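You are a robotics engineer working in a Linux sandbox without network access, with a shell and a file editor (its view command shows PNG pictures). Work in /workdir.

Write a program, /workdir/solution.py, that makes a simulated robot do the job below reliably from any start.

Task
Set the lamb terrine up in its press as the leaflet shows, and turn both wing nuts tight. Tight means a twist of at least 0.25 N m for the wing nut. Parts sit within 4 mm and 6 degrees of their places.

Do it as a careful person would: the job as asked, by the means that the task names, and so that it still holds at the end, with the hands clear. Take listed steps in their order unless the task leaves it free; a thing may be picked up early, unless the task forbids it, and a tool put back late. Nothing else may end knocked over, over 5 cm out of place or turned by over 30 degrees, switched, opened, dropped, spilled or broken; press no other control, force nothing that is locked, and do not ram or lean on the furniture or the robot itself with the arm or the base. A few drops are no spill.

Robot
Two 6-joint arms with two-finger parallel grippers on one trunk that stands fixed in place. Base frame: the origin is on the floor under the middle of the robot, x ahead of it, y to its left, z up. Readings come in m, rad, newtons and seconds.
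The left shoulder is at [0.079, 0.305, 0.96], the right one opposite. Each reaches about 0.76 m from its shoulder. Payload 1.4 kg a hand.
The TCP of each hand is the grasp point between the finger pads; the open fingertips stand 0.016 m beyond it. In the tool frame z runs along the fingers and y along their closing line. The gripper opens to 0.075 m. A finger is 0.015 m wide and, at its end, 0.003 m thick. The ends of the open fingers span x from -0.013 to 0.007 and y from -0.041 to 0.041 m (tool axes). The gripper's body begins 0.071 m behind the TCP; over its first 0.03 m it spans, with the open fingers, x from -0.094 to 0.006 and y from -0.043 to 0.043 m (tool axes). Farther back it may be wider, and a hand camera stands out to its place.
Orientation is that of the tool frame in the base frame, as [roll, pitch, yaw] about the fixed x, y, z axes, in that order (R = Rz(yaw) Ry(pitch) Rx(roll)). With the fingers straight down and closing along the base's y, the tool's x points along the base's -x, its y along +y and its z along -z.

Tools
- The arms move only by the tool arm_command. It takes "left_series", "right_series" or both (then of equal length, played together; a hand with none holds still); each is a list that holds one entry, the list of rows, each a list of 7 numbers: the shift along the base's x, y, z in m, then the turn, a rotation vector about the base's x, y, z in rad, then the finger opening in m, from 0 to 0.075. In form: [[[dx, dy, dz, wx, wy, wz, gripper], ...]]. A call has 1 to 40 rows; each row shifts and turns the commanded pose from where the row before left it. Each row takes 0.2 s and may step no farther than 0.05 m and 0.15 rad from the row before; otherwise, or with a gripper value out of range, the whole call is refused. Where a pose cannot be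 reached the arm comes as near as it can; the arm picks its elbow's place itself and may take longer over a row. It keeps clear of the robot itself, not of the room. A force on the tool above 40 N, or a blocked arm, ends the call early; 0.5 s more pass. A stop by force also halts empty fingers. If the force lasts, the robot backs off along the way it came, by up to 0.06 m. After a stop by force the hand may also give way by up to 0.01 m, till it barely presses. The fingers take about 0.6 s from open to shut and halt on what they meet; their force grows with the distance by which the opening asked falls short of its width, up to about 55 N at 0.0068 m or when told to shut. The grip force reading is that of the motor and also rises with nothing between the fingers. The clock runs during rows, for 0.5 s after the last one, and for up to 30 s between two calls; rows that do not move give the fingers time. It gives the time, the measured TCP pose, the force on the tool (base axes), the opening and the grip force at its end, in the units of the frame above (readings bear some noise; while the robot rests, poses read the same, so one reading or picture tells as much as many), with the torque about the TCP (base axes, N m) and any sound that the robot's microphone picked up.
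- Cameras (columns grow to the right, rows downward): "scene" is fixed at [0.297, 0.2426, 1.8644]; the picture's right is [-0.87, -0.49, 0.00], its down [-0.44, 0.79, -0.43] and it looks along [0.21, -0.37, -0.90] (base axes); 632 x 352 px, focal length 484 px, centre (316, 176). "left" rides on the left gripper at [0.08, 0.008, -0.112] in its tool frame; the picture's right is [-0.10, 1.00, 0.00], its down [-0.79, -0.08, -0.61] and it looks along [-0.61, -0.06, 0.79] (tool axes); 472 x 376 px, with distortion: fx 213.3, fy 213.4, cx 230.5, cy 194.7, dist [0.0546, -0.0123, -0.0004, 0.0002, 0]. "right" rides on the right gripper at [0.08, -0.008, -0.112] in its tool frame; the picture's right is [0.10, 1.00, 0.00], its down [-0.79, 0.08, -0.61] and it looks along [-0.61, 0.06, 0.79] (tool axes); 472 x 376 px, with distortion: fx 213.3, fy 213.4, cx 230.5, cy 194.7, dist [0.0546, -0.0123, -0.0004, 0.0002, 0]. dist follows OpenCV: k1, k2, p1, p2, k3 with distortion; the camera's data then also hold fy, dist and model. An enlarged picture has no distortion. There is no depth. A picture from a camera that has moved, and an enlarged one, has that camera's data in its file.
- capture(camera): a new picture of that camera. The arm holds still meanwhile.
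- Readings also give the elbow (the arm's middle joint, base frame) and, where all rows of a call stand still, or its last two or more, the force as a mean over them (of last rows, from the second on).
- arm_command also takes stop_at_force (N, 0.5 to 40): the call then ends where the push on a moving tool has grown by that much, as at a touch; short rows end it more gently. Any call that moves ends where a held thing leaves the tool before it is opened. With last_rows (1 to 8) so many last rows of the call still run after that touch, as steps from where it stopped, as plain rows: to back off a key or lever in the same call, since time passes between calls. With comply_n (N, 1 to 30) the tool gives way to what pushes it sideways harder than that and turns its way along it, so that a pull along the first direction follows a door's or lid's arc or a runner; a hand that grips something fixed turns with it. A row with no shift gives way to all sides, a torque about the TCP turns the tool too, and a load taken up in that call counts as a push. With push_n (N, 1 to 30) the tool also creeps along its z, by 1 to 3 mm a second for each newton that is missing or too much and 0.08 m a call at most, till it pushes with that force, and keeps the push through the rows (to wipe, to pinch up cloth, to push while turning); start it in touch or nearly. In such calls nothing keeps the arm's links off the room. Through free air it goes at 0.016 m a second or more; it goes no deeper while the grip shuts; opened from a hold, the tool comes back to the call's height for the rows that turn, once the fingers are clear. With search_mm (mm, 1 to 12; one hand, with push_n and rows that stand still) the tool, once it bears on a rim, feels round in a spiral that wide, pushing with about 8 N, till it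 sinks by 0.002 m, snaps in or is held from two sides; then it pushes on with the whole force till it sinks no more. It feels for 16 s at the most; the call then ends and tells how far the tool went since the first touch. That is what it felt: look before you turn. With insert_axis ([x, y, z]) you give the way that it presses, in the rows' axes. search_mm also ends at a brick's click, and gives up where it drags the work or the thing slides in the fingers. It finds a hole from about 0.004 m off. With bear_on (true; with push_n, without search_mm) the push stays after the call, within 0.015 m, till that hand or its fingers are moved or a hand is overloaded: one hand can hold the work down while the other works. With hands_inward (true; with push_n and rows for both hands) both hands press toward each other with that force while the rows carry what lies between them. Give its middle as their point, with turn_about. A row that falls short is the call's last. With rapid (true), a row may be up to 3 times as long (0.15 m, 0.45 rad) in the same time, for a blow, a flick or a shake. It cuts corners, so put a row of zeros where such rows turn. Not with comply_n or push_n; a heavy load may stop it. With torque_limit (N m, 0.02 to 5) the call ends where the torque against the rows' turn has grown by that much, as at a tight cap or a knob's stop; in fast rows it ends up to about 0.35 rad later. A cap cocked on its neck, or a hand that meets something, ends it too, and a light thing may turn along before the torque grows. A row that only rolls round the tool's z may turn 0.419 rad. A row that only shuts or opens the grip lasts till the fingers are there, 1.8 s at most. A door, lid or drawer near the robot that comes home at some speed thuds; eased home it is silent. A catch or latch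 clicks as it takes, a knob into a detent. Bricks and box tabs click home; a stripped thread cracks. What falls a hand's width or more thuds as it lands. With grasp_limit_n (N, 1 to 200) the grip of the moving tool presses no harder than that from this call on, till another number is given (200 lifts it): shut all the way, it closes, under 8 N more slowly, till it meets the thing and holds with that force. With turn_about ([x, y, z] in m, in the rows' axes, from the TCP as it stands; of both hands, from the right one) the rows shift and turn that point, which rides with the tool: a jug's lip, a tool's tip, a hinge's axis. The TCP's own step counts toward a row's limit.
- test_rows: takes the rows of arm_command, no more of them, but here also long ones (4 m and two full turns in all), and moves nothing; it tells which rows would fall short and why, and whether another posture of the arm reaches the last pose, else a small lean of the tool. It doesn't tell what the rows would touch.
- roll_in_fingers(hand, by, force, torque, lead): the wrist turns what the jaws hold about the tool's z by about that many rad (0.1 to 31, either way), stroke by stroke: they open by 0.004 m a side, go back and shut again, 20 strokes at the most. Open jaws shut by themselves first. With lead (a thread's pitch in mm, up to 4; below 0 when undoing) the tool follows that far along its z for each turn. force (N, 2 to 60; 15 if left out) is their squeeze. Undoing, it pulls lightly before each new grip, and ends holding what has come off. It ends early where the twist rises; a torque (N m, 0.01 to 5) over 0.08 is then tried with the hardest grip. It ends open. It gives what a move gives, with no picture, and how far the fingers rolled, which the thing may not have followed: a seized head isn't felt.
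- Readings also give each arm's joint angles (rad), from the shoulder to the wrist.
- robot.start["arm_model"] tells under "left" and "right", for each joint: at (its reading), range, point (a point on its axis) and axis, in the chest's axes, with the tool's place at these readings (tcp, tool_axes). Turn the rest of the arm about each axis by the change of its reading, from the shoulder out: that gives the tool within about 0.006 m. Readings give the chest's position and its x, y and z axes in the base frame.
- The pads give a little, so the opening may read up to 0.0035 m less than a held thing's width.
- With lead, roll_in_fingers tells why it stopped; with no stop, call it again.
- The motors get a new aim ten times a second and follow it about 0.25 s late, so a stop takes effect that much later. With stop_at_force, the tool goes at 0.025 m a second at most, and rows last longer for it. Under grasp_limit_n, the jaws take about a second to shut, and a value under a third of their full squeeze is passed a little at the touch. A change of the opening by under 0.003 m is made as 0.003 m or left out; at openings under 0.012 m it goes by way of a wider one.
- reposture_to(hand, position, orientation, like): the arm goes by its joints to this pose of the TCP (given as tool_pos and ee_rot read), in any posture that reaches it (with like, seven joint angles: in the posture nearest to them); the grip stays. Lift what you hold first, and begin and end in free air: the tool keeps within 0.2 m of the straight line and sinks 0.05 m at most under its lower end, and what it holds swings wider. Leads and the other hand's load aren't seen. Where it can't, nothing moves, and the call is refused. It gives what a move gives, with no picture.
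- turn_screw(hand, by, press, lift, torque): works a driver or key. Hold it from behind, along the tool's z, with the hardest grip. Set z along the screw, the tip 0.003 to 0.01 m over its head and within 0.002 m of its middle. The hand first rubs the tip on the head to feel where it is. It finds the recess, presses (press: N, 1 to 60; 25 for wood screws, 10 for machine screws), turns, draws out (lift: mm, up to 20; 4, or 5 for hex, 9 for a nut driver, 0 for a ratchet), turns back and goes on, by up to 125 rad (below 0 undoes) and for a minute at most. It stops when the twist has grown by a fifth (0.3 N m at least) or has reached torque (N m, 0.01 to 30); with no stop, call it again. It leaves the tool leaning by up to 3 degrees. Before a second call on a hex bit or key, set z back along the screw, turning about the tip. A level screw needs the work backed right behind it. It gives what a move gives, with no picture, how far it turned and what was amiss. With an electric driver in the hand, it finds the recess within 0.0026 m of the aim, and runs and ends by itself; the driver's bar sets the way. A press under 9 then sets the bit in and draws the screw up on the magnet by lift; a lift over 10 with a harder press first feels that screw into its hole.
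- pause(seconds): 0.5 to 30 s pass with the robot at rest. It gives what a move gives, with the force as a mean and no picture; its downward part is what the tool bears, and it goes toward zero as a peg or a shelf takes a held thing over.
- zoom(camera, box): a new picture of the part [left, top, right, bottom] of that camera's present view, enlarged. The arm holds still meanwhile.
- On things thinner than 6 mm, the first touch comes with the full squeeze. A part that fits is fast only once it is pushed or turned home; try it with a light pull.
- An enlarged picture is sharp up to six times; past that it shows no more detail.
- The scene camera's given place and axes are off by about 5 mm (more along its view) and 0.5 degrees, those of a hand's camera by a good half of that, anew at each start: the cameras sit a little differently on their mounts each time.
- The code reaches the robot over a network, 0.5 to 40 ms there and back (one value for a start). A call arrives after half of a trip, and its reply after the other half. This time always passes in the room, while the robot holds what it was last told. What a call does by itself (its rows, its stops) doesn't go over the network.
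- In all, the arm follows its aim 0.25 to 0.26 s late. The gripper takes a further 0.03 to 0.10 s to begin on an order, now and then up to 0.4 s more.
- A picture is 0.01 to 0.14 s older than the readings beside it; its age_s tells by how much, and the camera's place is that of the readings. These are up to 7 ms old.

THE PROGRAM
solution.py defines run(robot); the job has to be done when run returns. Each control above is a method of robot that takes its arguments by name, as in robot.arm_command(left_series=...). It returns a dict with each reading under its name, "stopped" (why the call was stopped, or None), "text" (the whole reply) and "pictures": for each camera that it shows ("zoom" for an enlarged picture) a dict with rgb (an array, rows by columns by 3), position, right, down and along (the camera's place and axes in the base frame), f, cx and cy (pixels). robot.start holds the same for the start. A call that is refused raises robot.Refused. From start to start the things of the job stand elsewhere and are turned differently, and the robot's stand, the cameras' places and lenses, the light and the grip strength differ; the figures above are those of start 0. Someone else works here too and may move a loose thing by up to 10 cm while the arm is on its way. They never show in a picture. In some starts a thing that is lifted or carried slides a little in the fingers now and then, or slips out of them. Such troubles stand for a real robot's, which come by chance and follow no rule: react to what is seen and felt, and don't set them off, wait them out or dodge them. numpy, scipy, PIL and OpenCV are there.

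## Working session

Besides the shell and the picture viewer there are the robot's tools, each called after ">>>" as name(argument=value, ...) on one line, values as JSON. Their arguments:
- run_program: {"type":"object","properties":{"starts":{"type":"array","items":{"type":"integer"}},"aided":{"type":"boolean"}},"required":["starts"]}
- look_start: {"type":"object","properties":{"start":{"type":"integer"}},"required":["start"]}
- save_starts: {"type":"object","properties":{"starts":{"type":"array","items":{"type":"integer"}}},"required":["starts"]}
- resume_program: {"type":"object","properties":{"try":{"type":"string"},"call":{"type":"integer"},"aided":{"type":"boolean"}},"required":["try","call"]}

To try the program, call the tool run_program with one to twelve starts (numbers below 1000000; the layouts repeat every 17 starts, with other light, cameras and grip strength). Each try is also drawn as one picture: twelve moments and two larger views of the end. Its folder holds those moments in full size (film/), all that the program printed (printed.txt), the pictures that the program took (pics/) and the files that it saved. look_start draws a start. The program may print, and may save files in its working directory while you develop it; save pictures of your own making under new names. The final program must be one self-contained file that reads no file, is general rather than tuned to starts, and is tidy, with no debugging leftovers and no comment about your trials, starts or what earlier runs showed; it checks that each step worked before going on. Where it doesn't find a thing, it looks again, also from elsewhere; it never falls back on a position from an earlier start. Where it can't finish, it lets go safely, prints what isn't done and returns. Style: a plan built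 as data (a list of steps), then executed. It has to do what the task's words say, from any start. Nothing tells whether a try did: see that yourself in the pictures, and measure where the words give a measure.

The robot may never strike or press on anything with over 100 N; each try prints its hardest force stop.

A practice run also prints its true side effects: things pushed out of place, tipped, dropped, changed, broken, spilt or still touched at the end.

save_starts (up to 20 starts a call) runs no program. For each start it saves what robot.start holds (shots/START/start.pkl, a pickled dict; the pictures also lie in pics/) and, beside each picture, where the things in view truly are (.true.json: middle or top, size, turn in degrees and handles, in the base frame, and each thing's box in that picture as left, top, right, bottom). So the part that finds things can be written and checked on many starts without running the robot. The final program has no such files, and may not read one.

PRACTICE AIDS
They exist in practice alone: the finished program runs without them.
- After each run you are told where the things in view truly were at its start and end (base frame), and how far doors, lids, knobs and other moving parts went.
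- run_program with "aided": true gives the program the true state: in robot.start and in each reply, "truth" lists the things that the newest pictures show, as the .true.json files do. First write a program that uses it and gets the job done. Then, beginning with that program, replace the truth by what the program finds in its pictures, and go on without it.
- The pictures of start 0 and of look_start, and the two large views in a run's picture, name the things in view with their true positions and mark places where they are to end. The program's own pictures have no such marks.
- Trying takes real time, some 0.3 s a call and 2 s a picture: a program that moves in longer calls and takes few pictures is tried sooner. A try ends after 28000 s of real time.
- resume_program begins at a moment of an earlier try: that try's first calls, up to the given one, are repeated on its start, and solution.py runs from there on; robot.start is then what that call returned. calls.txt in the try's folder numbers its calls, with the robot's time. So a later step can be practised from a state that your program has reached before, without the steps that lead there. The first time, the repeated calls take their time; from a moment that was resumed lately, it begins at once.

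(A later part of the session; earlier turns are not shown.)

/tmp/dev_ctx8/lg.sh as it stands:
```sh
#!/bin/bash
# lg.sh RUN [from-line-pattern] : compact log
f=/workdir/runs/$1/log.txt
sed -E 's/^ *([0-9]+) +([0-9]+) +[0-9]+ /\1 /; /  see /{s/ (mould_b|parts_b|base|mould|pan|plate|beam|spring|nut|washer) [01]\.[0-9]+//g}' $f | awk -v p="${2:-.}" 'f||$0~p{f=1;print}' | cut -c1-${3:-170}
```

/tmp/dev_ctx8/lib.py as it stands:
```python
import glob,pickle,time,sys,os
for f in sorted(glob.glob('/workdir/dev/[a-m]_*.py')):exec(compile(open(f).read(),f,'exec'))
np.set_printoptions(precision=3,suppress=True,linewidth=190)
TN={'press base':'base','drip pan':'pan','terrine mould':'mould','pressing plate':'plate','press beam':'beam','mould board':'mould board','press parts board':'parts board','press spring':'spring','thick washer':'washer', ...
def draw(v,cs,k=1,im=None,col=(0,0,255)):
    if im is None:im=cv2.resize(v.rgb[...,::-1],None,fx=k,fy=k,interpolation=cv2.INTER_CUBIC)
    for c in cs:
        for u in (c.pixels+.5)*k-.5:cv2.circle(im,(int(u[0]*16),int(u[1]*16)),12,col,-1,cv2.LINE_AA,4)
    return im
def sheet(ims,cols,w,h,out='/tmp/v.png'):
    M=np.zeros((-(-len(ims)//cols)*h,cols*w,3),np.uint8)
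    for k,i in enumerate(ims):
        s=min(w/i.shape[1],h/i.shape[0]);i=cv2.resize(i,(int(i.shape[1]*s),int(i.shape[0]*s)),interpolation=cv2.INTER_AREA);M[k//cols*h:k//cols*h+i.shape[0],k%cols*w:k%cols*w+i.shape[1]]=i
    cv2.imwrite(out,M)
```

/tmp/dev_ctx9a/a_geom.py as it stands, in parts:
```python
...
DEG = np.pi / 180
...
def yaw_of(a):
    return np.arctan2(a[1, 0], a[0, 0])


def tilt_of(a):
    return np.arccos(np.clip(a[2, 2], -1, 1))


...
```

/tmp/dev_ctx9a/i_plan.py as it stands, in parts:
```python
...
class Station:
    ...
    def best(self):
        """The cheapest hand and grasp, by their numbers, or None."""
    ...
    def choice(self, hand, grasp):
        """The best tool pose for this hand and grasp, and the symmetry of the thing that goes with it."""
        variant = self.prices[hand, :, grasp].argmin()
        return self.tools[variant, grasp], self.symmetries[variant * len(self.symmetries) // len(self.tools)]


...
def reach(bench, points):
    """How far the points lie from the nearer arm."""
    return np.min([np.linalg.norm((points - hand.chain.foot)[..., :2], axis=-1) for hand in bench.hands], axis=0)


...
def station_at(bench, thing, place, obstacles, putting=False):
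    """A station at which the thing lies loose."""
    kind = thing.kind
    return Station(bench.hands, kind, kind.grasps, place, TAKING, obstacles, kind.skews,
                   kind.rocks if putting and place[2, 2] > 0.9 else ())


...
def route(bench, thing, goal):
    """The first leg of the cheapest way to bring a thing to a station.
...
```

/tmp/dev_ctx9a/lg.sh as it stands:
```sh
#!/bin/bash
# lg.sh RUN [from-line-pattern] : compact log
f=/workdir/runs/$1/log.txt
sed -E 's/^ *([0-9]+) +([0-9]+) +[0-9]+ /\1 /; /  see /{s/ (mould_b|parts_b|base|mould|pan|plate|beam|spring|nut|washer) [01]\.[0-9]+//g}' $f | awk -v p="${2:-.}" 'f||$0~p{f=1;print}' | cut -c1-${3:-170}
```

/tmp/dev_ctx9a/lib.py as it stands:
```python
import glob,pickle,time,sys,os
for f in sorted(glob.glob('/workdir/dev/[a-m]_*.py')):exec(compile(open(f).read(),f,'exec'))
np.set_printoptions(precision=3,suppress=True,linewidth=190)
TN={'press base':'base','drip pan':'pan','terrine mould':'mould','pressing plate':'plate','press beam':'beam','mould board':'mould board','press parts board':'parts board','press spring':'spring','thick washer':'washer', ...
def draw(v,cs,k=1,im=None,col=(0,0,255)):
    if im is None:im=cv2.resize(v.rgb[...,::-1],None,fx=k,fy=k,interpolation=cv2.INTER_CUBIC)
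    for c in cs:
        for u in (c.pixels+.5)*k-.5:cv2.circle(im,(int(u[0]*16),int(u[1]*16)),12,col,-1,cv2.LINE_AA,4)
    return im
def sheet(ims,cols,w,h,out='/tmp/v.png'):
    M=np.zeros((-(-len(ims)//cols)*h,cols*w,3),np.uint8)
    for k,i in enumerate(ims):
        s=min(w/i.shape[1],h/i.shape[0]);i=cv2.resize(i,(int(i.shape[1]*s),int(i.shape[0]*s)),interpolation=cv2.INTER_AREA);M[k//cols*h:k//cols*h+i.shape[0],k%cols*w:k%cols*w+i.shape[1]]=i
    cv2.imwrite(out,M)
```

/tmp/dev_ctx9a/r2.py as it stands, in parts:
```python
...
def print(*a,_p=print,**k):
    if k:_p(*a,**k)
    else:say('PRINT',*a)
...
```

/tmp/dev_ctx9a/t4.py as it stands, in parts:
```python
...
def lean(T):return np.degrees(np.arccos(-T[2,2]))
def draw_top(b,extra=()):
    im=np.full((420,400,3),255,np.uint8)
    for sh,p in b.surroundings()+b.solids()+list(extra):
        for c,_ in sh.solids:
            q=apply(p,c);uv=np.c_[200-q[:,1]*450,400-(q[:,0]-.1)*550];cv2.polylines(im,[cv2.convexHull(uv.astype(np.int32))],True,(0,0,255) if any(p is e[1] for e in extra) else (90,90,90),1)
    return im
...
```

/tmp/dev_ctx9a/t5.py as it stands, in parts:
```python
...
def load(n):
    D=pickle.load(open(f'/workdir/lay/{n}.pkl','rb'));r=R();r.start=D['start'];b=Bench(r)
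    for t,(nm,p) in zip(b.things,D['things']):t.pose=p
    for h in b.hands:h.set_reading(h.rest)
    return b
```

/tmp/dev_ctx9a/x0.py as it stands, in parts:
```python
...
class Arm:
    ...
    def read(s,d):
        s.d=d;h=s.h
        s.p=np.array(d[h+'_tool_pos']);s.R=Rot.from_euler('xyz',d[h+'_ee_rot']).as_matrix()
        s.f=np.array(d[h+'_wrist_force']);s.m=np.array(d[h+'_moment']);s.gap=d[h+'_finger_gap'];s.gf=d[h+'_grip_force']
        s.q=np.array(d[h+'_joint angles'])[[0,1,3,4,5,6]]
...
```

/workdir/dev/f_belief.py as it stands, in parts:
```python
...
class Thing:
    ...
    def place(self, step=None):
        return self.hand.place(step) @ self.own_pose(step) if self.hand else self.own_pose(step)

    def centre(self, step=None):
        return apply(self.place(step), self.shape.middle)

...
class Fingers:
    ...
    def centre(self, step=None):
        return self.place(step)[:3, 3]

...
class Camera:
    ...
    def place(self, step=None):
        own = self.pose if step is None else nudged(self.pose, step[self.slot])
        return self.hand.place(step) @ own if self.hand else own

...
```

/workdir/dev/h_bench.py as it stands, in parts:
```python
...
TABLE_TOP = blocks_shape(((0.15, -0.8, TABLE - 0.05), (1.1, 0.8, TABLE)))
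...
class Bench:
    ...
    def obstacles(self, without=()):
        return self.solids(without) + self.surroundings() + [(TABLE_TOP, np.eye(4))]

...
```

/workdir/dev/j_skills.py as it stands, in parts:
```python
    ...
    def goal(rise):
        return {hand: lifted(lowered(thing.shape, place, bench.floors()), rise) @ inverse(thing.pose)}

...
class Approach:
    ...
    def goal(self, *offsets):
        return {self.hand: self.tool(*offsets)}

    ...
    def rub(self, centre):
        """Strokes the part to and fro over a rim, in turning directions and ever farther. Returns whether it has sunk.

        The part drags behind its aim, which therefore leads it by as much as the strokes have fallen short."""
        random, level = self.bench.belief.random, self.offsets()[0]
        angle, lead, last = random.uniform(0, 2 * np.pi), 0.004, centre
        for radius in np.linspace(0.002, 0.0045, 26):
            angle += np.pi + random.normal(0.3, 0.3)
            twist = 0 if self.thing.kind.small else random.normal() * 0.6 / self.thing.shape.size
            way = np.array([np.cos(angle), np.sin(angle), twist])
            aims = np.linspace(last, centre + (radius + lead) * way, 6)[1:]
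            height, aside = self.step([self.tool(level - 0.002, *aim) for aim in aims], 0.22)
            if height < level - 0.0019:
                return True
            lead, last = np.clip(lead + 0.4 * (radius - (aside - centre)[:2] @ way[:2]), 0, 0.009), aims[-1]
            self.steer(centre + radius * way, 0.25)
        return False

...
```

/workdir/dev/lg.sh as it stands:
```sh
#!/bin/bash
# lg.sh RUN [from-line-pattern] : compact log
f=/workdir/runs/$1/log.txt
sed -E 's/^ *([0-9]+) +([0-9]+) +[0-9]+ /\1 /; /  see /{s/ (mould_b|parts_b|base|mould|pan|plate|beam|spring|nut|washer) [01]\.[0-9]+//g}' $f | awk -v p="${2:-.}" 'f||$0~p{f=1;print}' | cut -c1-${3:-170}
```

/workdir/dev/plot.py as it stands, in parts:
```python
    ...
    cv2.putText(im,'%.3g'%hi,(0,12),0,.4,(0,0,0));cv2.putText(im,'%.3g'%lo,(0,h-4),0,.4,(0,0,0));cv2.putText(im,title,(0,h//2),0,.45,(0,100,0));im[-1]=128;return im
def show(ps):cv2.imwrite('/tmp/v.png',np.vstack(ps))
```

```bash
cd /workdir/dev; ./lg.sh 024_start12 . 260 | grep -E "TRIAL|END|STOPPED|TEXT|RESYNC|rub|wind|true|shut|Error" | cut -c1-230; grep -A1 -B1 reposture ../runs/024_start12/calls.txt | head -6
```

```text
217 RESYNC left [ 1.  2. -4. -2.  6.  3.] moved [-0.  0.  1. -4. -1.  1.] 
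237   rub True 1 13.6(-1,-0) 10.9(2,-2)
243   rub True 4 10.6(1,-2) 10.6(-0,-1) 10.3(2,-1) 9.3(1,-2) 8.4(2,-1)
243 TRIAL True [2. 0. 0.] 13s true [324.  64. 920.]
249 RESYNC left [  2.  10. -10.  11.  -1.   2.] moved [-0. -1. -0.  2. -1.  1.] 
294   rub False 27 10.8(-0,-1) 10.8(-1,0) 11.0(1,-1) 11.1(-1,0) 10.8(2,-1) 11.1(1,-2) 10.5(0,1) 11.2(4,-4) 11.1(-3,1) 11.0(-1,-1) 11.1(-3,1) 11.1(2,-1) 11.4(-1,-0) 11.0(3,0) 11.0(-2,-2) 11.1(-3,3) 11.2(2,-5) 11.1(-5,2) 11.0(3,-1) 
294 TRIAL False [-1.47  1.35  0.  ] 45s true [320.  57. 922.]
300 RESYNC left [ 3.  8. -1.  2. -8. -4.] moved [-0. -1.  2.  1. -0.  1.] 
337   rub True 12 10.6(-0,-0) 10.9(-1,0) 10.8(0,-1) 10.8(-0,-2) 10.6(-0,-0) 11.0(0,-3) 10.7(-1,1) 10.8(1,-4) 11.0(-1,0) 10.7(3,-4) 11.0(-5,2) 9.3(3,1) 7.3(0,2)
337 TRIAL True [ 0.17 -1.99  0.  ] 24s true [324.  63. 918.]
343 RESYNC left [  2. -11.   3.  -2.  -2.  -3.] moved [-1.  0.  0.  1.  0.  2.] 
367   rub True 6 10.9(0,-0) 11.0(-0,-1) 10.6(1,-1) 11.1(-1,-1) 10.8(1,-0) 11.1(0,-1) 6.7(-0,-1)
367 TRIAL True [1.22 1.59 0.  ] 14s true [324.  63. 918.]
373 RESYNC left [ 0.  8. -7.  8. -1. -4.] moved [-0. -2.  1. -0.  0.  2.] 
417   rub True 24 10.8(0,-0) 10.8(-0,-1) 10.7(0,-0) 11.0(1,-2) 10.6(-0,0) 10.7(2,-3) 10.8(-2,1) 10.6(2,-3) 10.5(-4,1) 10.4(-1,-1) 10.6(-4,0) 10.6(0,-2) 10.7(-5,2) 10.6(1,-0) 11.0(-1,0) 10.7(2,0) 10.7(-2,-3) 10.6(1,3) 10.7(-2,-3) 1
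417 TRIAL True [-1.97 -0.35  0.  ] 42s true [324.  63. 918.]
423 RESYNC left [-1.  5. -4.  7.  1.  8.] moved [-1.  1. -1.  2. -2.  1.] 
451   rub True 7 11.0(-0,-1) 11.2(-1,0) 10.9(1,-2) 11.1(-2,-2) 11.2(-0,-1) 11.4(-1,-3) 9.4(-2,3) 8.0(-1,-0)
451 TRIAL True [ 2.53 -1.61  0.  ] 16s true [324.  63. 919.]
457 RESYNC left [ -2.   5. -12.   8.   4.   3.] moved [ 2. -0.  0.  0. -1.  1.] 
485   rub True 8 10.7(-0,-0) 11.1(-2,0) 10.9(-0,-0) 11.5(-2,-3) 11.0(-3,-1) 11.1(-2,-3) 10.9(-3,1) 10.3(2,-3) 7.7(1,-2)
485 TRIAL True [-0.78  2.9   0.  ] 17s true [324.  63. 918.]
491 RESYNC left [-0.  2. -2.  3. -6. -5.] moved [-2. -0.  0.  1.  1.  3.] 
535   rub True 23 11.0(-0,-1) 11.2(-2,-1) 10.7(0,-1) 11.2(-2,-1) 11.0(-0,-1) 11.2(-1,-2) 11.3(-1,0) 11.1(-0,-3) 11.3(-2,1) 11.1(3,-5) 11.0(-3,2) 10.8(3,-3) 11.1(-3,2) 10.9(1,-0) 11.2(-2,1) 10.9(2,-0) 11.3(-4,1) 10.8(3,-0) 11.2(1,-
535 TRIAL True [-1.38 -2.66  0.  ] 40s true [324.  63. 918.]
541 RESYNC left [-3.  4. -6.  5.  2. 15.] moved [-1.  0. -1.  2. -1.  1.] 
568   rub True 7 11.0(-0,-0) 11.4(-2,-0) 11.0(-0,-1) 11.7(-1,-2) 10.9(-0,0) 11.6(1,-5) 9.8(-3,-0) 8.8(-1,-2)
568 TRIAL True [2.82 1.03 0.  ] 15s true [324.  63. 920.]
574 RESYNC left [-2. 10. -9.  8.  3.  7.] moved [-0.  2. -2.  2. -2.  1.] 
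620   rub False 27 11.1(-1,-0) 11.1(0,-0) 11.1(-1,-2) 10.8(-0,-0) 11.1(-1,-2) 10.7(-1,0) 10.9(4,-5) 11.1(-3,-1) 11.2(3,-4) 11.4(-2,-2) 11.0(0,-2) 11.4(-2,-2) 10.9(0,2) 11.4(1,-1) 11.0(-6,4) 10.7(3,-1) 11.3(-3,1) 10.7(2,1) 11.4(-5,
620 TRIAL False [-2.77  1.14  0.  ] 45s true [326.  63. 922.]
646   rub True 1 10.3(0,-1) 7.2(2,-0)
648   wind 180 off 1.1 2.2 -0.5 yaw 1.0 M [0.19 0.38 0.01] F [ 3. -1.  6.] lag7 -0.007 gap 41.8 h 7.8
653 true [324.  63. 918.]
661   shut [41.8]
662   wind 23 off 0.7 0.1 -0.7 yaw 0.8 M [ 0.03 -0.02  0.05] F [ 4. -1.  1.] lag7 -0.009 gap 41.8 h 7.2
665   wind -180 off -1.9 -3.5 0.1 yaw -0.9 M [-0.05  0.02 -0.05] F [-2.  1.  0.] lag7 0.006 gap 65.7 h 7.1
669   shut [41.6]
670   wind 179 off -0.1 0.6 0.5 yaw 1.6 M [0.01 0.17 0.07] F [-4.  3. -0.] lag7 -0.007 gap 41.8 h 7.1
673   wind -180 off -1.1 -3.2 1.5 yaw -0.8 M [ 0.    0.   -0.04] F [-2.  0. -2.] lag7 0.007 gap 65.7 h 6.5
677   shut [41.6]
678   wind 180 off 0.0 0.2 -0.5 yaw 1.4 M [0.23 0.38 0.1 ] F [ 1. -2.  1.] lag7 -0.011 gap 41.6 h 6.5
681   wind -180 off -0.1 -3.2 0.9 yaw -0.8 M [-0.03  0.02 -0.05] F [ 1. -0. -0.] lag7 0.007 gap 65.7 h 5.9
681 END ^^^^^^^^^^^^^^^^^^^^^^^^^^^^^^^^^
216 340.9 s zoom
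217 341.7 s reposture_to
218 343.1 s arm_command
--
248 370.8 s zoom
249 371.7 s reposture_to
```

```bash
cd /workdir/dev && tail -3 ../runs/024_start12/log.txt | cut -c1-100; sed -i 's/angle, lead, last = random.uniform(0, 2 \* np.pi), 0.004, centre/angle, lead, last = random.uniform(0, 2 * np.pi), 0.006, centre/' j_skills.py
cat t4.py t5.py /tmp/run4.sh
```

```text
                               ^^^^^^^^^^^^^^^^^^^^^^^^
SystemExit: wall

# offline planner test: things are teleported
exec(open('/workdir/dev/lib.py').read())
class R:pass
def lean(T):return np.degrees(np.arccos(-T[2,2]))
def draw_top(b,extra=()):
    im=np.full((420,400,3),255,np.uint8)
    for sh,p in b.surroundings()+b.solids()+list(extra):
        for c,_ in sh.solids:
            q=apply(p,c);uv=np.c_[200-q[:,1]*450,400-(q[:,0]-.1)*550];cv2.polylines(im,[cv2.convexHull(uv.astype(np.int32))],True,(0,0,255) if any(p is e[1] for e in extra) else (90,90,90),1)
    return im
ims=[]
if os.environ.get('VERB'):
    def tr(n,fmt):
        f=globals()[n]
        def g(*a,**k):
            r=f(*a,**k);print('   ',n,fmt(a,r),flush=True);return r
        globals()[n]=g
    tr('plan_carry',lambda a,r:(a[1][:2,3],[t.name for t in a[2]] if len(a)>2 else '',r and round(r[0][1][2,3]-TABLE,3)))
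    tr('within_reach',lambda a,r:r)
    tr('plan_parking',lambda a,r:([t.name for t in a[2]],len(a[4]) if len(a)>4 else 0,r is not None))
for n in map(int,sys.argv[1].split(',')):
    D=pickle.load(open(f'/workdir/lay/{n}.pkl','rb'));r=R();r.start=D['start'];b=Bench(r);t0=time.time()
    for t,(nm,p) in zip(b.things,D['things']):t.pose=p
    for h in b.hands:h.set_reading(h.rest)
    out=f'{n}:'
    def leg(t,goal):
        global out
        h,g,T,sym,st=route(b,t,goal);out+=' %s%.0f'%(h.name[0].upper(),lean(T));t.pose=spot=st.place
        if st is goal:out+='>%.0f'%lean(goal.choice(b.hands.index(h),t.kind.grasps.index(g))[0]);return True
        out+='>'+('lie' if spot[2,2]<.5 else 'beam' if spot[2,3]>.8 else 'up')
    try:
        site,moves=choose_site(b);out+=' site %.3f %.3f %.0f (%.0fs)'%(*site[:2,3],yaw_of(site)/DEG-90,time.time()-t0);ims.append(draw_top(b,[(b.base.shape,site)]+[(t.shape,p) for t,p in moves]));cv2.putText(ims[-1],str(n),(5,65),0,.9,(0,0,0),2)
        for t,p in moves:
            out+=' | park '+t.name
            for _ in range(3):
                if leg(t,station_at(b,t,p,b.obstacles([t]),True)):break
        c=plan_carry(b,site);out+=' | carry %.0f '%((c[0][1][2,3]-TABLE)*1e3)+str([round(lean(c[0][0]@h)) for h in c[1].values()]);b.base.pose=c[0][-1]
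        for t,side in turns(b):
            out+=' | '+t.name
            for _ in range(4):
                if not t.seat:t.seat=leg(t,seat_station(b.hands,t,t.kind.grasps,seat_place(b.base.pose,t.name,side),b.obstacles([t])))
    except (Trouble,TypeError) as e:out+=' !!!! '+str(e)
    print(out,'%.0fs'%(time.time()-t0),flush=True)
pickle.dump(ims,open('/tmp/top%s.pkl'%sys.argv[1].split(',')[0],'wb'))
src=open('/workdir/dev/t4.py').read();exec(src[:src.index('ims=[]')])
def load(n):
    D=pickle.load(open(f'/workdir/lay/{n}.pkl','rb'));r=R();r.start=D['start'];b=Bench(r)
    for t,(nm,p) in zip(b.things,D['things']):t.pose=p
    for h in b.hands:h.set_reading(h.rest)
    return b
cd /workdir/dev; export OMP_NUM_THREADS=1 OPENBLAS_NUM_THREADS=1
timeout 560 python t4.py $1 > /tmp/a.txt 2>&1 &  timeout 560 python t4.py $2 > /tmp/b.txt 2>&1; wait; cat /tmp/a.txt /tmp/b.txt
```

```bash
cd /workdir/dev && python - <<'E'
s=open('t4.py').read()
s=s.replace("h,g,T,sym,st=route(b,t,goal)","h,g,T,st=route(b,t,goal)").replace("if st is goal:out+='>%.0f'%lean(goal.choice(b.hands.index(h),t.kind.grasps.index(g))[0]);return True","if st is goal:return True")
s=s.replace("for n in map(int,","""trail=[]
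def mark(n,ch):
    f=globals()[n]
    def g(*a,**k):
        r=f(*a,**k)
        if n!='plan_parking' or len(a)<5:trail.append(ch.upper() if r is not None and r is not False else ch)
        return r
    globals()[n]=g
mark('plan_carry','c');mark('within_reach','r');mark('plan_parking','p')
for n in map(int,""").replace("    out=f'{n}:'","    out=f'{n}:';trail.clear()").replace("print(out,'%.0fs'","print(out,''.join(trail),'%.0fs'")
open('t4.py','w').write(s)
E
ls ../lay; bash /tmp/run4.sh 0,4,6,9,14,1 5,11,16,10,15,3
```

```text
0.pkl
1.pkl
10.pkl
11.pkl
12.pkl
13.pkl
14.pkl
15.pkl
16.pkl
2.pkl
3.pkl
4.pkl
5.pkl
6.pkl
7.pkl
8.pkl
9.pkl
0: site 0.445 0.015 4 (9s) | park mould R30 | park plate R40 | park nut R3 | carry 65 [80, 70] | pan L20 | mould R10 | plate R40 | beam R21 | spring R40 | spring R10 | washer R39 | washer R10 | nut R9>beam L10 | nut R0>lie R40>up R10 ccCrcCrCRPCC 25s
4: !!!! there is no site for the base within reach CRCRCRCRCRCRCRCRCRCRCRCRCRCRCRCRCRCRCRCrCRCRCRCRCR 21s
6: !!!! there is no site for the base within reach CrCr 1s
9: site 0.436 0.177 -1 (6s) | park mould L10 | park plate R40 | carry 100 [70, 80] | pan L10 | mould L10 | plate R40 | beam R11>up L20 | spring R47>beam L10 | spring R30 | washer L42 | washer R30 | nut R9>beam L10 | nut R7>lie R10>beam L10 CrCRPCC 36s
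14: site 0.439 0.183 -1 (11s) | park nut L32 | park mould L30 | park pan L0 | park plate R40 | carry 60 [55, 80] | pan L10 | mould L10 | plate R40 | beam R0>up L20 | spring R44>up L10 | spring L30 | washer L40 | washer R29 | nut R49>up L10 | nut R10>up L10 CRPCC 23s
1: site 0.370 0.078 1 (8s) | park mould R20 | park pan L10 | park plate R10 | carry 70 [50, 55] | pan L0 | mould R10 | plate R20 | beam R20 | spring L40 | spring R20 | washer R40 | washer R0 | nut R9>beam L10 | nut R10>beam R10 CRPCC 19s
5: !!!! there is no site for the base within reach CRCRCRCrCrCRCRCRCRCRCRCRCRCRCRCRCRCRCRCRCRCRCRCRCR 43s
11: !!!! there is no site for the base within reach CrCrCrCRCRCrCrCrCrCRCRCrCrCrCrCr 9s
16: !!!! there is no site for the base within reach CRCRCRCRCRCRCRCRCRCRCRCRCRCRCRCRCRCRCRCRCRCRCRCRCr 16s
10: site 0.371 0.129 -0 (12s) | park mould R30 | park pan L10 | park plate L40 | park nut L19 | carry 65 [55, 60] | pan L0 | mould R20 | plate L40 | beam R20 | spring R16 | spring R20 | washer L40 | washer R10 | nut R10>beam L10 | nut R37>up R10 CRPCC 21s
15: site 0.436 0.020 6 (8s) | park nut R21 | park mould R20 | park plate R40 | carry 75 [75, 65] | pan L35 | mould R10 | plate R30 | beam R10 | spring R40 | spring R30 | washer R40 | washer R3 | nut R31>beam L20 | nut R10 CRPCC 16s
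3: site 0.356 0.174 -1 (8s) | park mould L20 | park pan L20 | park plate R20 | carry 70 [45, 50] | pan L20 | mould L10 | plate R30 | beam L20 | spring L0 | spring L10 | washer L30 | washer R10 | nut L11 | nut L21>beam L10 CRPCC 14s
```

```bash
cd /workdir/dev && export OMP_NUM_THREADS=1 OPENBLAS_NUM_THREADS=1; cat > /tmp/tt.py <<'E'
exec(open('/workdir/dev/t5.py').read())
np.set_printoptions(precision=3,suppress=True,linewidth=200)
ims=[]
for n in (4,5,16,11,6):
    b=load(n);print('==',n,'boards',[x.centre()[:2] for x in b.boards],'base',b.base.centre()[:2],'feet',[h.chain.foot for h in b.hands])
    ex=[]
    for t in b.things[3:]:
        s1=station_at(b,t,t.place(),b.obstacles([t])).best();s2=station_at(b,t,t.place(),b.obstacles(b.things[3:])).best();s3=station_at(b,t,t.place(),b.obstacles(b.things[2:])).best();s4=station_at(b,t,t.place(),[(TABLE_TOP,np.eye(4))]).best()
        if not s1:print('  ',t.name,t.centre(),'tilt %.0f yaw %.0f'%(tilt_of(t.place())/DEG,yaw_of(t.place())/DEG),'w/o loose',bool(s2),'w/o base too',bool(s3),'free',bool(s4));ex.append((t.shape,t.place()))
    ims.append(draw_top(b,ex));cv2.putText(ims[-1],str(n),(5,65),0,.9,(0,0,0),2)
cv2.imwrite('/tmp/v.png',np.vstack([np.hstack(ims[:3]),np.hstack(ims[3:]+[ims[0]*0])]))
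E
python /tmp/tt.py
```

```text
== 4 boards [array([0.414, 0.026]), array([ 0.415, -0.276])] base [ 0.641 -0.208] feet [array([0.06 , 0.3  , 0.919]), array([ 0.06 , -0.3  ,  0.919])]
   nut [ 0.309 -0.28   0.732] tilt 87 yaw 74 w/o loose False w/o base too False free True
== 5 boards [array([0.365, 0.125]), array([ 0.365, -0.175])] base [ 0.569 -0.169] feet [array([0.06 , 0.3  , 0.919]), array([ 0.06 , -0.3  ,  0.919])]
   nut [ 0.266 -0.288  0.736] tilt 91 yaw -18 w/o loose False w/o base too False free True
== 16 boards [array([0.41 , 0.225]), array([ 0.41 , -0.076])] base [0.623 0.116] feet [array([0.06 , 0.3  , 0.919]), array([ 0.06 , -0.3  ,  0.919])]
   spring [0.539 0.09  0.737] tilt 87 yaw 76 w/o loose False w/o base too False free False
== 11 boards [array([0.505, 0.177]), array([ 0.508, -0.127])] base [0.744 0.071] feet [array([0.06 , 0.3  , 0.919]), array([ 0.06 , -0.3  ,  0.919])]
   spring [0.631 0.032 0.741] tilt 101 yaw -143 w/o loose False w/o base too False free False
== 6 boards [array([0.525, 0.129]), array([ 0.528, -0.174])] base [ 0.744 -0.03 ] feet [array([0.06 , 0.3  , 0.919]), array([ 0.06 , -0.3  ,  0.919])]
```

View /tmp/v.png

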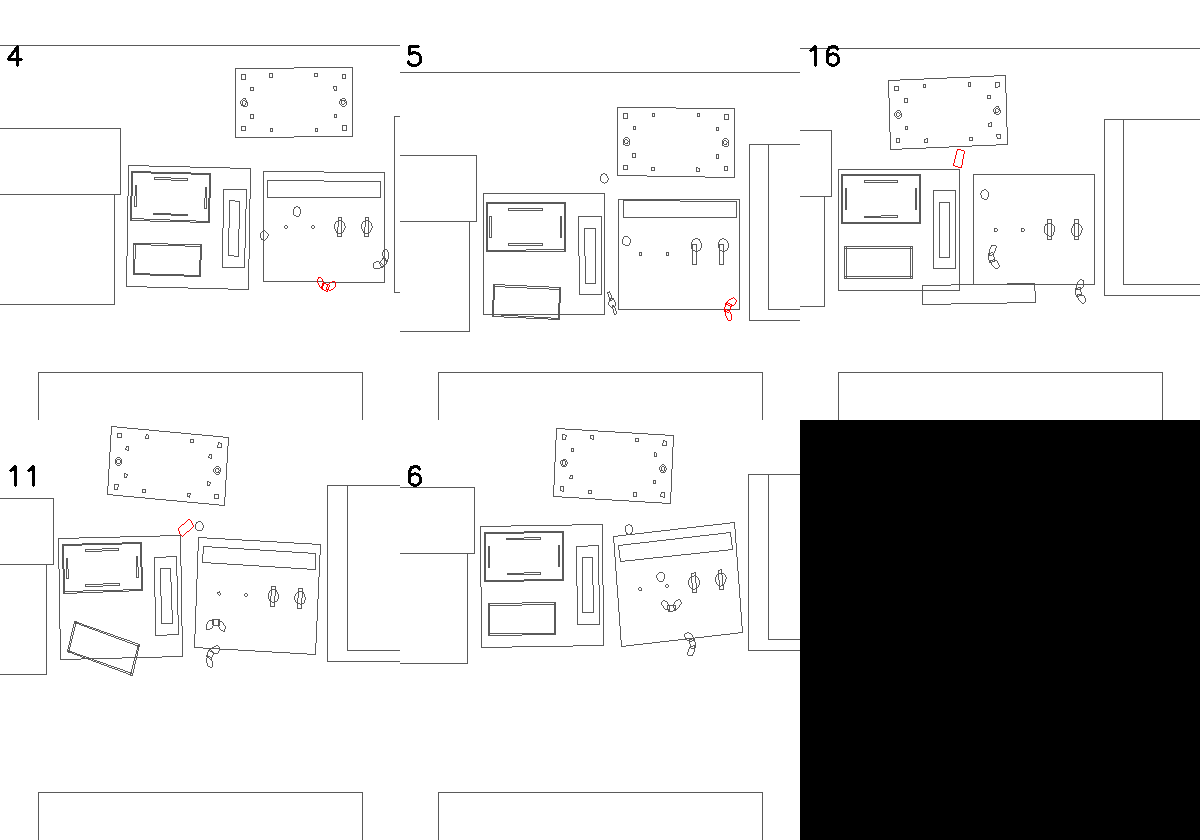

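```bash
cd /workdir/dev && export OMP_NUM_THREADS=1 OPENBLAS_NUM_THREADS=1; cat > /tmp/tt.py <<'E'
exec(open('/workdir/dev/t5.py').read())
import json
np.set_printoptions(precision=3,suppress=True,linewidth=200)
for n in range(17):
    b=load(n);T={}
    for f in glob.glob(f'/workdir/shots/{n}/pics/*.true.json'):
        J=json.load(open(f));J=J if isinstance(J,list) else J.get('things',J)
        for x in J:T[(x['name'],tuple(x['centre']))]=x
    o=f'{n} '
    for (nm,c),x in T.items():
        if nm in('press spring','wing nut') and (x['tilt']>5 or reach(b,np.array(c))>.52):o+=' %s%s t%d y%.0f r%.2f;'%(nm[-3:],[int(v*1e3) for v in c],x['tilt'],x['yaw'],reach(b,np.array(c)))
        if nm=='press base':o+=' base%s'%[int(v*1e3) for v in c[:2]]
    print(o,'boardx %.3f'%b.boards[0].centre()[0])
E
python /tmp/tt.py
```

```text
0  base[739, -85] ing[625, -139, 745] t0 y-56 r0.59; nut[413, -129, 742] t90 y-114 r0.39; nut[442, -398, 748] t90 y125 r0.39; boardx 0.515
1  base[621, -27] ing[505, -2, 755] t0 y96 r0.54; nut[359, -216, 748] t90 y-142 r0.31; nut[399, -354, 748] t90 y10 r0.34; boardx 0.410
2  base[625, -158] ing[401, -20, 745] t62 y-56 r0.44; nut[307, -170, 739] t87 y10 r0.28; nut[372, -185, 748] t90 y-55 r0.33; boardx 0.415
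3  base[571, -6] nut[315, -8, 748] t90 y-50 r0.39; boardx 0.357
4  base[639, -208] nut[309, -278, 739] t87 y76 r0.25; nut[354, -404, 748] t90 y137 r0.31; boardx 0.414
5  base[568, -168] ing[504, -9, 745] t0 y-79 r0.53; nut[267, -287, 739] t91 y-18 r0.21; boardx 0.365
6  base[742, -32] ing[628, -65, 745] t0 y-86 r0.62; nut[488, -158, 748] t90 y93 r0.45; nut[418, -201, 739] t92 y-167 r0.37; boardx 0.525
7  base[684, 59] ing[582, 23, 745] t0 y1 r0.59; nut[578, -170, 738] t90 y91 r0.53; nut[393, -32, 748] t90 y-13 r0.43; boardx 0.463
8  base[635, 47] ing[543, -106, 739] t90 y87 r0.52; nut[377, -96, 748] t90 y86 r0.38; nut[306, -25, 739] t89 y81 r0.37; boardx 0.405
9  base[752, 87] ing[534, -54, 755] t0 y46 r0.53; ing[643, -51, 739] t90 y-85 r0.63; nut[454, -163, 748] t90 y109 r0.42; nut[434, -231, 748] t90 y-103 r0.38; boardx 0.518
10  base[640, -28] ing[541, -39, 739] t90 y59 r0.55; nut[363, -36, 739] t92 y-93 r0.40; nut[370, -165, 748] t90 y-130 r0.34; boardx 0.415
11  base[743, 72] ing[635, 2, 745] t0 y81 r0.65; ing[632, 31, 739] t90 y-140 r0.63; nut[454, -35, 748] t90 y-96 r0.47; nut[400, -26, 738] t90 y-30 r0.44; boardx 0.505
12  base[582, 51] nut[293, -100, 748] t90 y151 r0.31; nut[309, -243, 748] t90 y124 r0.26; boardx 0.372
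13  base[630, 80] ing[510, 26, 744] t70 y44 r0.53; nut[527, -118, 738] t90 y90 r0.50; nut[367, -75, 748] t90 y-91 r0.38; boardx 0.413
14  base[684, 163] ing[596, -42, 745] t0 y-11 r0.60; ing[467, 28, 744] t66 y129 r0.49; nut[426, -240, 748] t90 y-105 r0.37; nut[385, -100, 748] t90 y139 r0.38; boardx 0.482
15  base[674, -130] nut[405, -272, 748] t90 y82 r0.35; nut[411, -386, 748] t90 y-99 r0.36; boardx 0.478
16  base[627, 118] ing[544, 91, 739] t90 y75 r0.53; nut[365, 15, 748] t90 y13 r0.42; nut[302, -178, 738] t90 y7 r0.27; boardx 0.410
```

```bash
cd /workdir; wc -l dev/*.py; cat /tmp/run4.sh
```

```text
   119 dev/a_geom.py
   161 dev/b_shape.py
     5 dev/build.py
   251 dev/c_parts.py
    51 dev/cal1.py
    38 dev/cal2.py
    14 dev/cal3.py
    31 dev/cal4.py
    14 dev/cal5.py
    14 dev/cal6.py
    24 dev/cal7.py
   245 dev/d_view.py
   122 dev/dbg.py
    38 dev/dims.py
    21 dev/e1.py
    31 dev/e2.py
    29 dev/e3.py
    28 dev/e4.py
    33 dev/e5.py
    27 dev/e6.py
   232 dev/e_arm.py
   211 dev/f_belief.py
   102 dev/g_find.py
   330 dev/h_bench.py
   330 dev/i_plan.py
   532 dev/j_skills.py
   137 dev/k_nuts.py
    30 dev/kin.py
    51 dev/l_main.py
    14 dev/lib.py
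    20 dev/m1.py
    11 dev/m10.py
    17 dev/m11.py
    13 dev/m12.py
    13 dev/m13.py
     6 dev/m14.py
     9 dev/m15.py
    19 dev/m16.py
    21 dev/m17.py
    48 dev/m18.py
    26 dev/m19.py
    26 dev/m2.py
    10 dev/m20.py
    11 dev/m3.py
    24 dev/m4.py
    28 dev/m5.py
    28 dev/m6.py
    39 dev/m7.py
    33 dev/m8.py
    17 dev/m9.py
    13 dev/mont.py
    23 dev/ov0.py
    11 dev/plot.py
     6 dev/r1.py
    20 dev/r2.py
    29 dev/r3.py
    16 dev/r4.py
    15 dev/r5.py
    46 dev/r6.py
    19 dev/r7.py
     7 dev/sub.py
    15 dev/t1.py
    11 dev/t2.py
    11 dev/t3.py
    53 dev/t4.py
     6 dev/t5.py
     8 dev/t6.py
     7 dev/t7.py
    21 dev/x0.py
    31 dev/x1.py
  4052 total
cd /workdir/dev; export OMP_NUM_THREADS=1 OPENBLAS_NUM_THREADS=1
timeout 560 python t4.py $1 > /tmp/a.txt 2>&1 &  timeout 560 python t4.py $2 > /tmp/b.txt 2>&1; wait; cat /tmp/a.txt /tmp/b.txt
```

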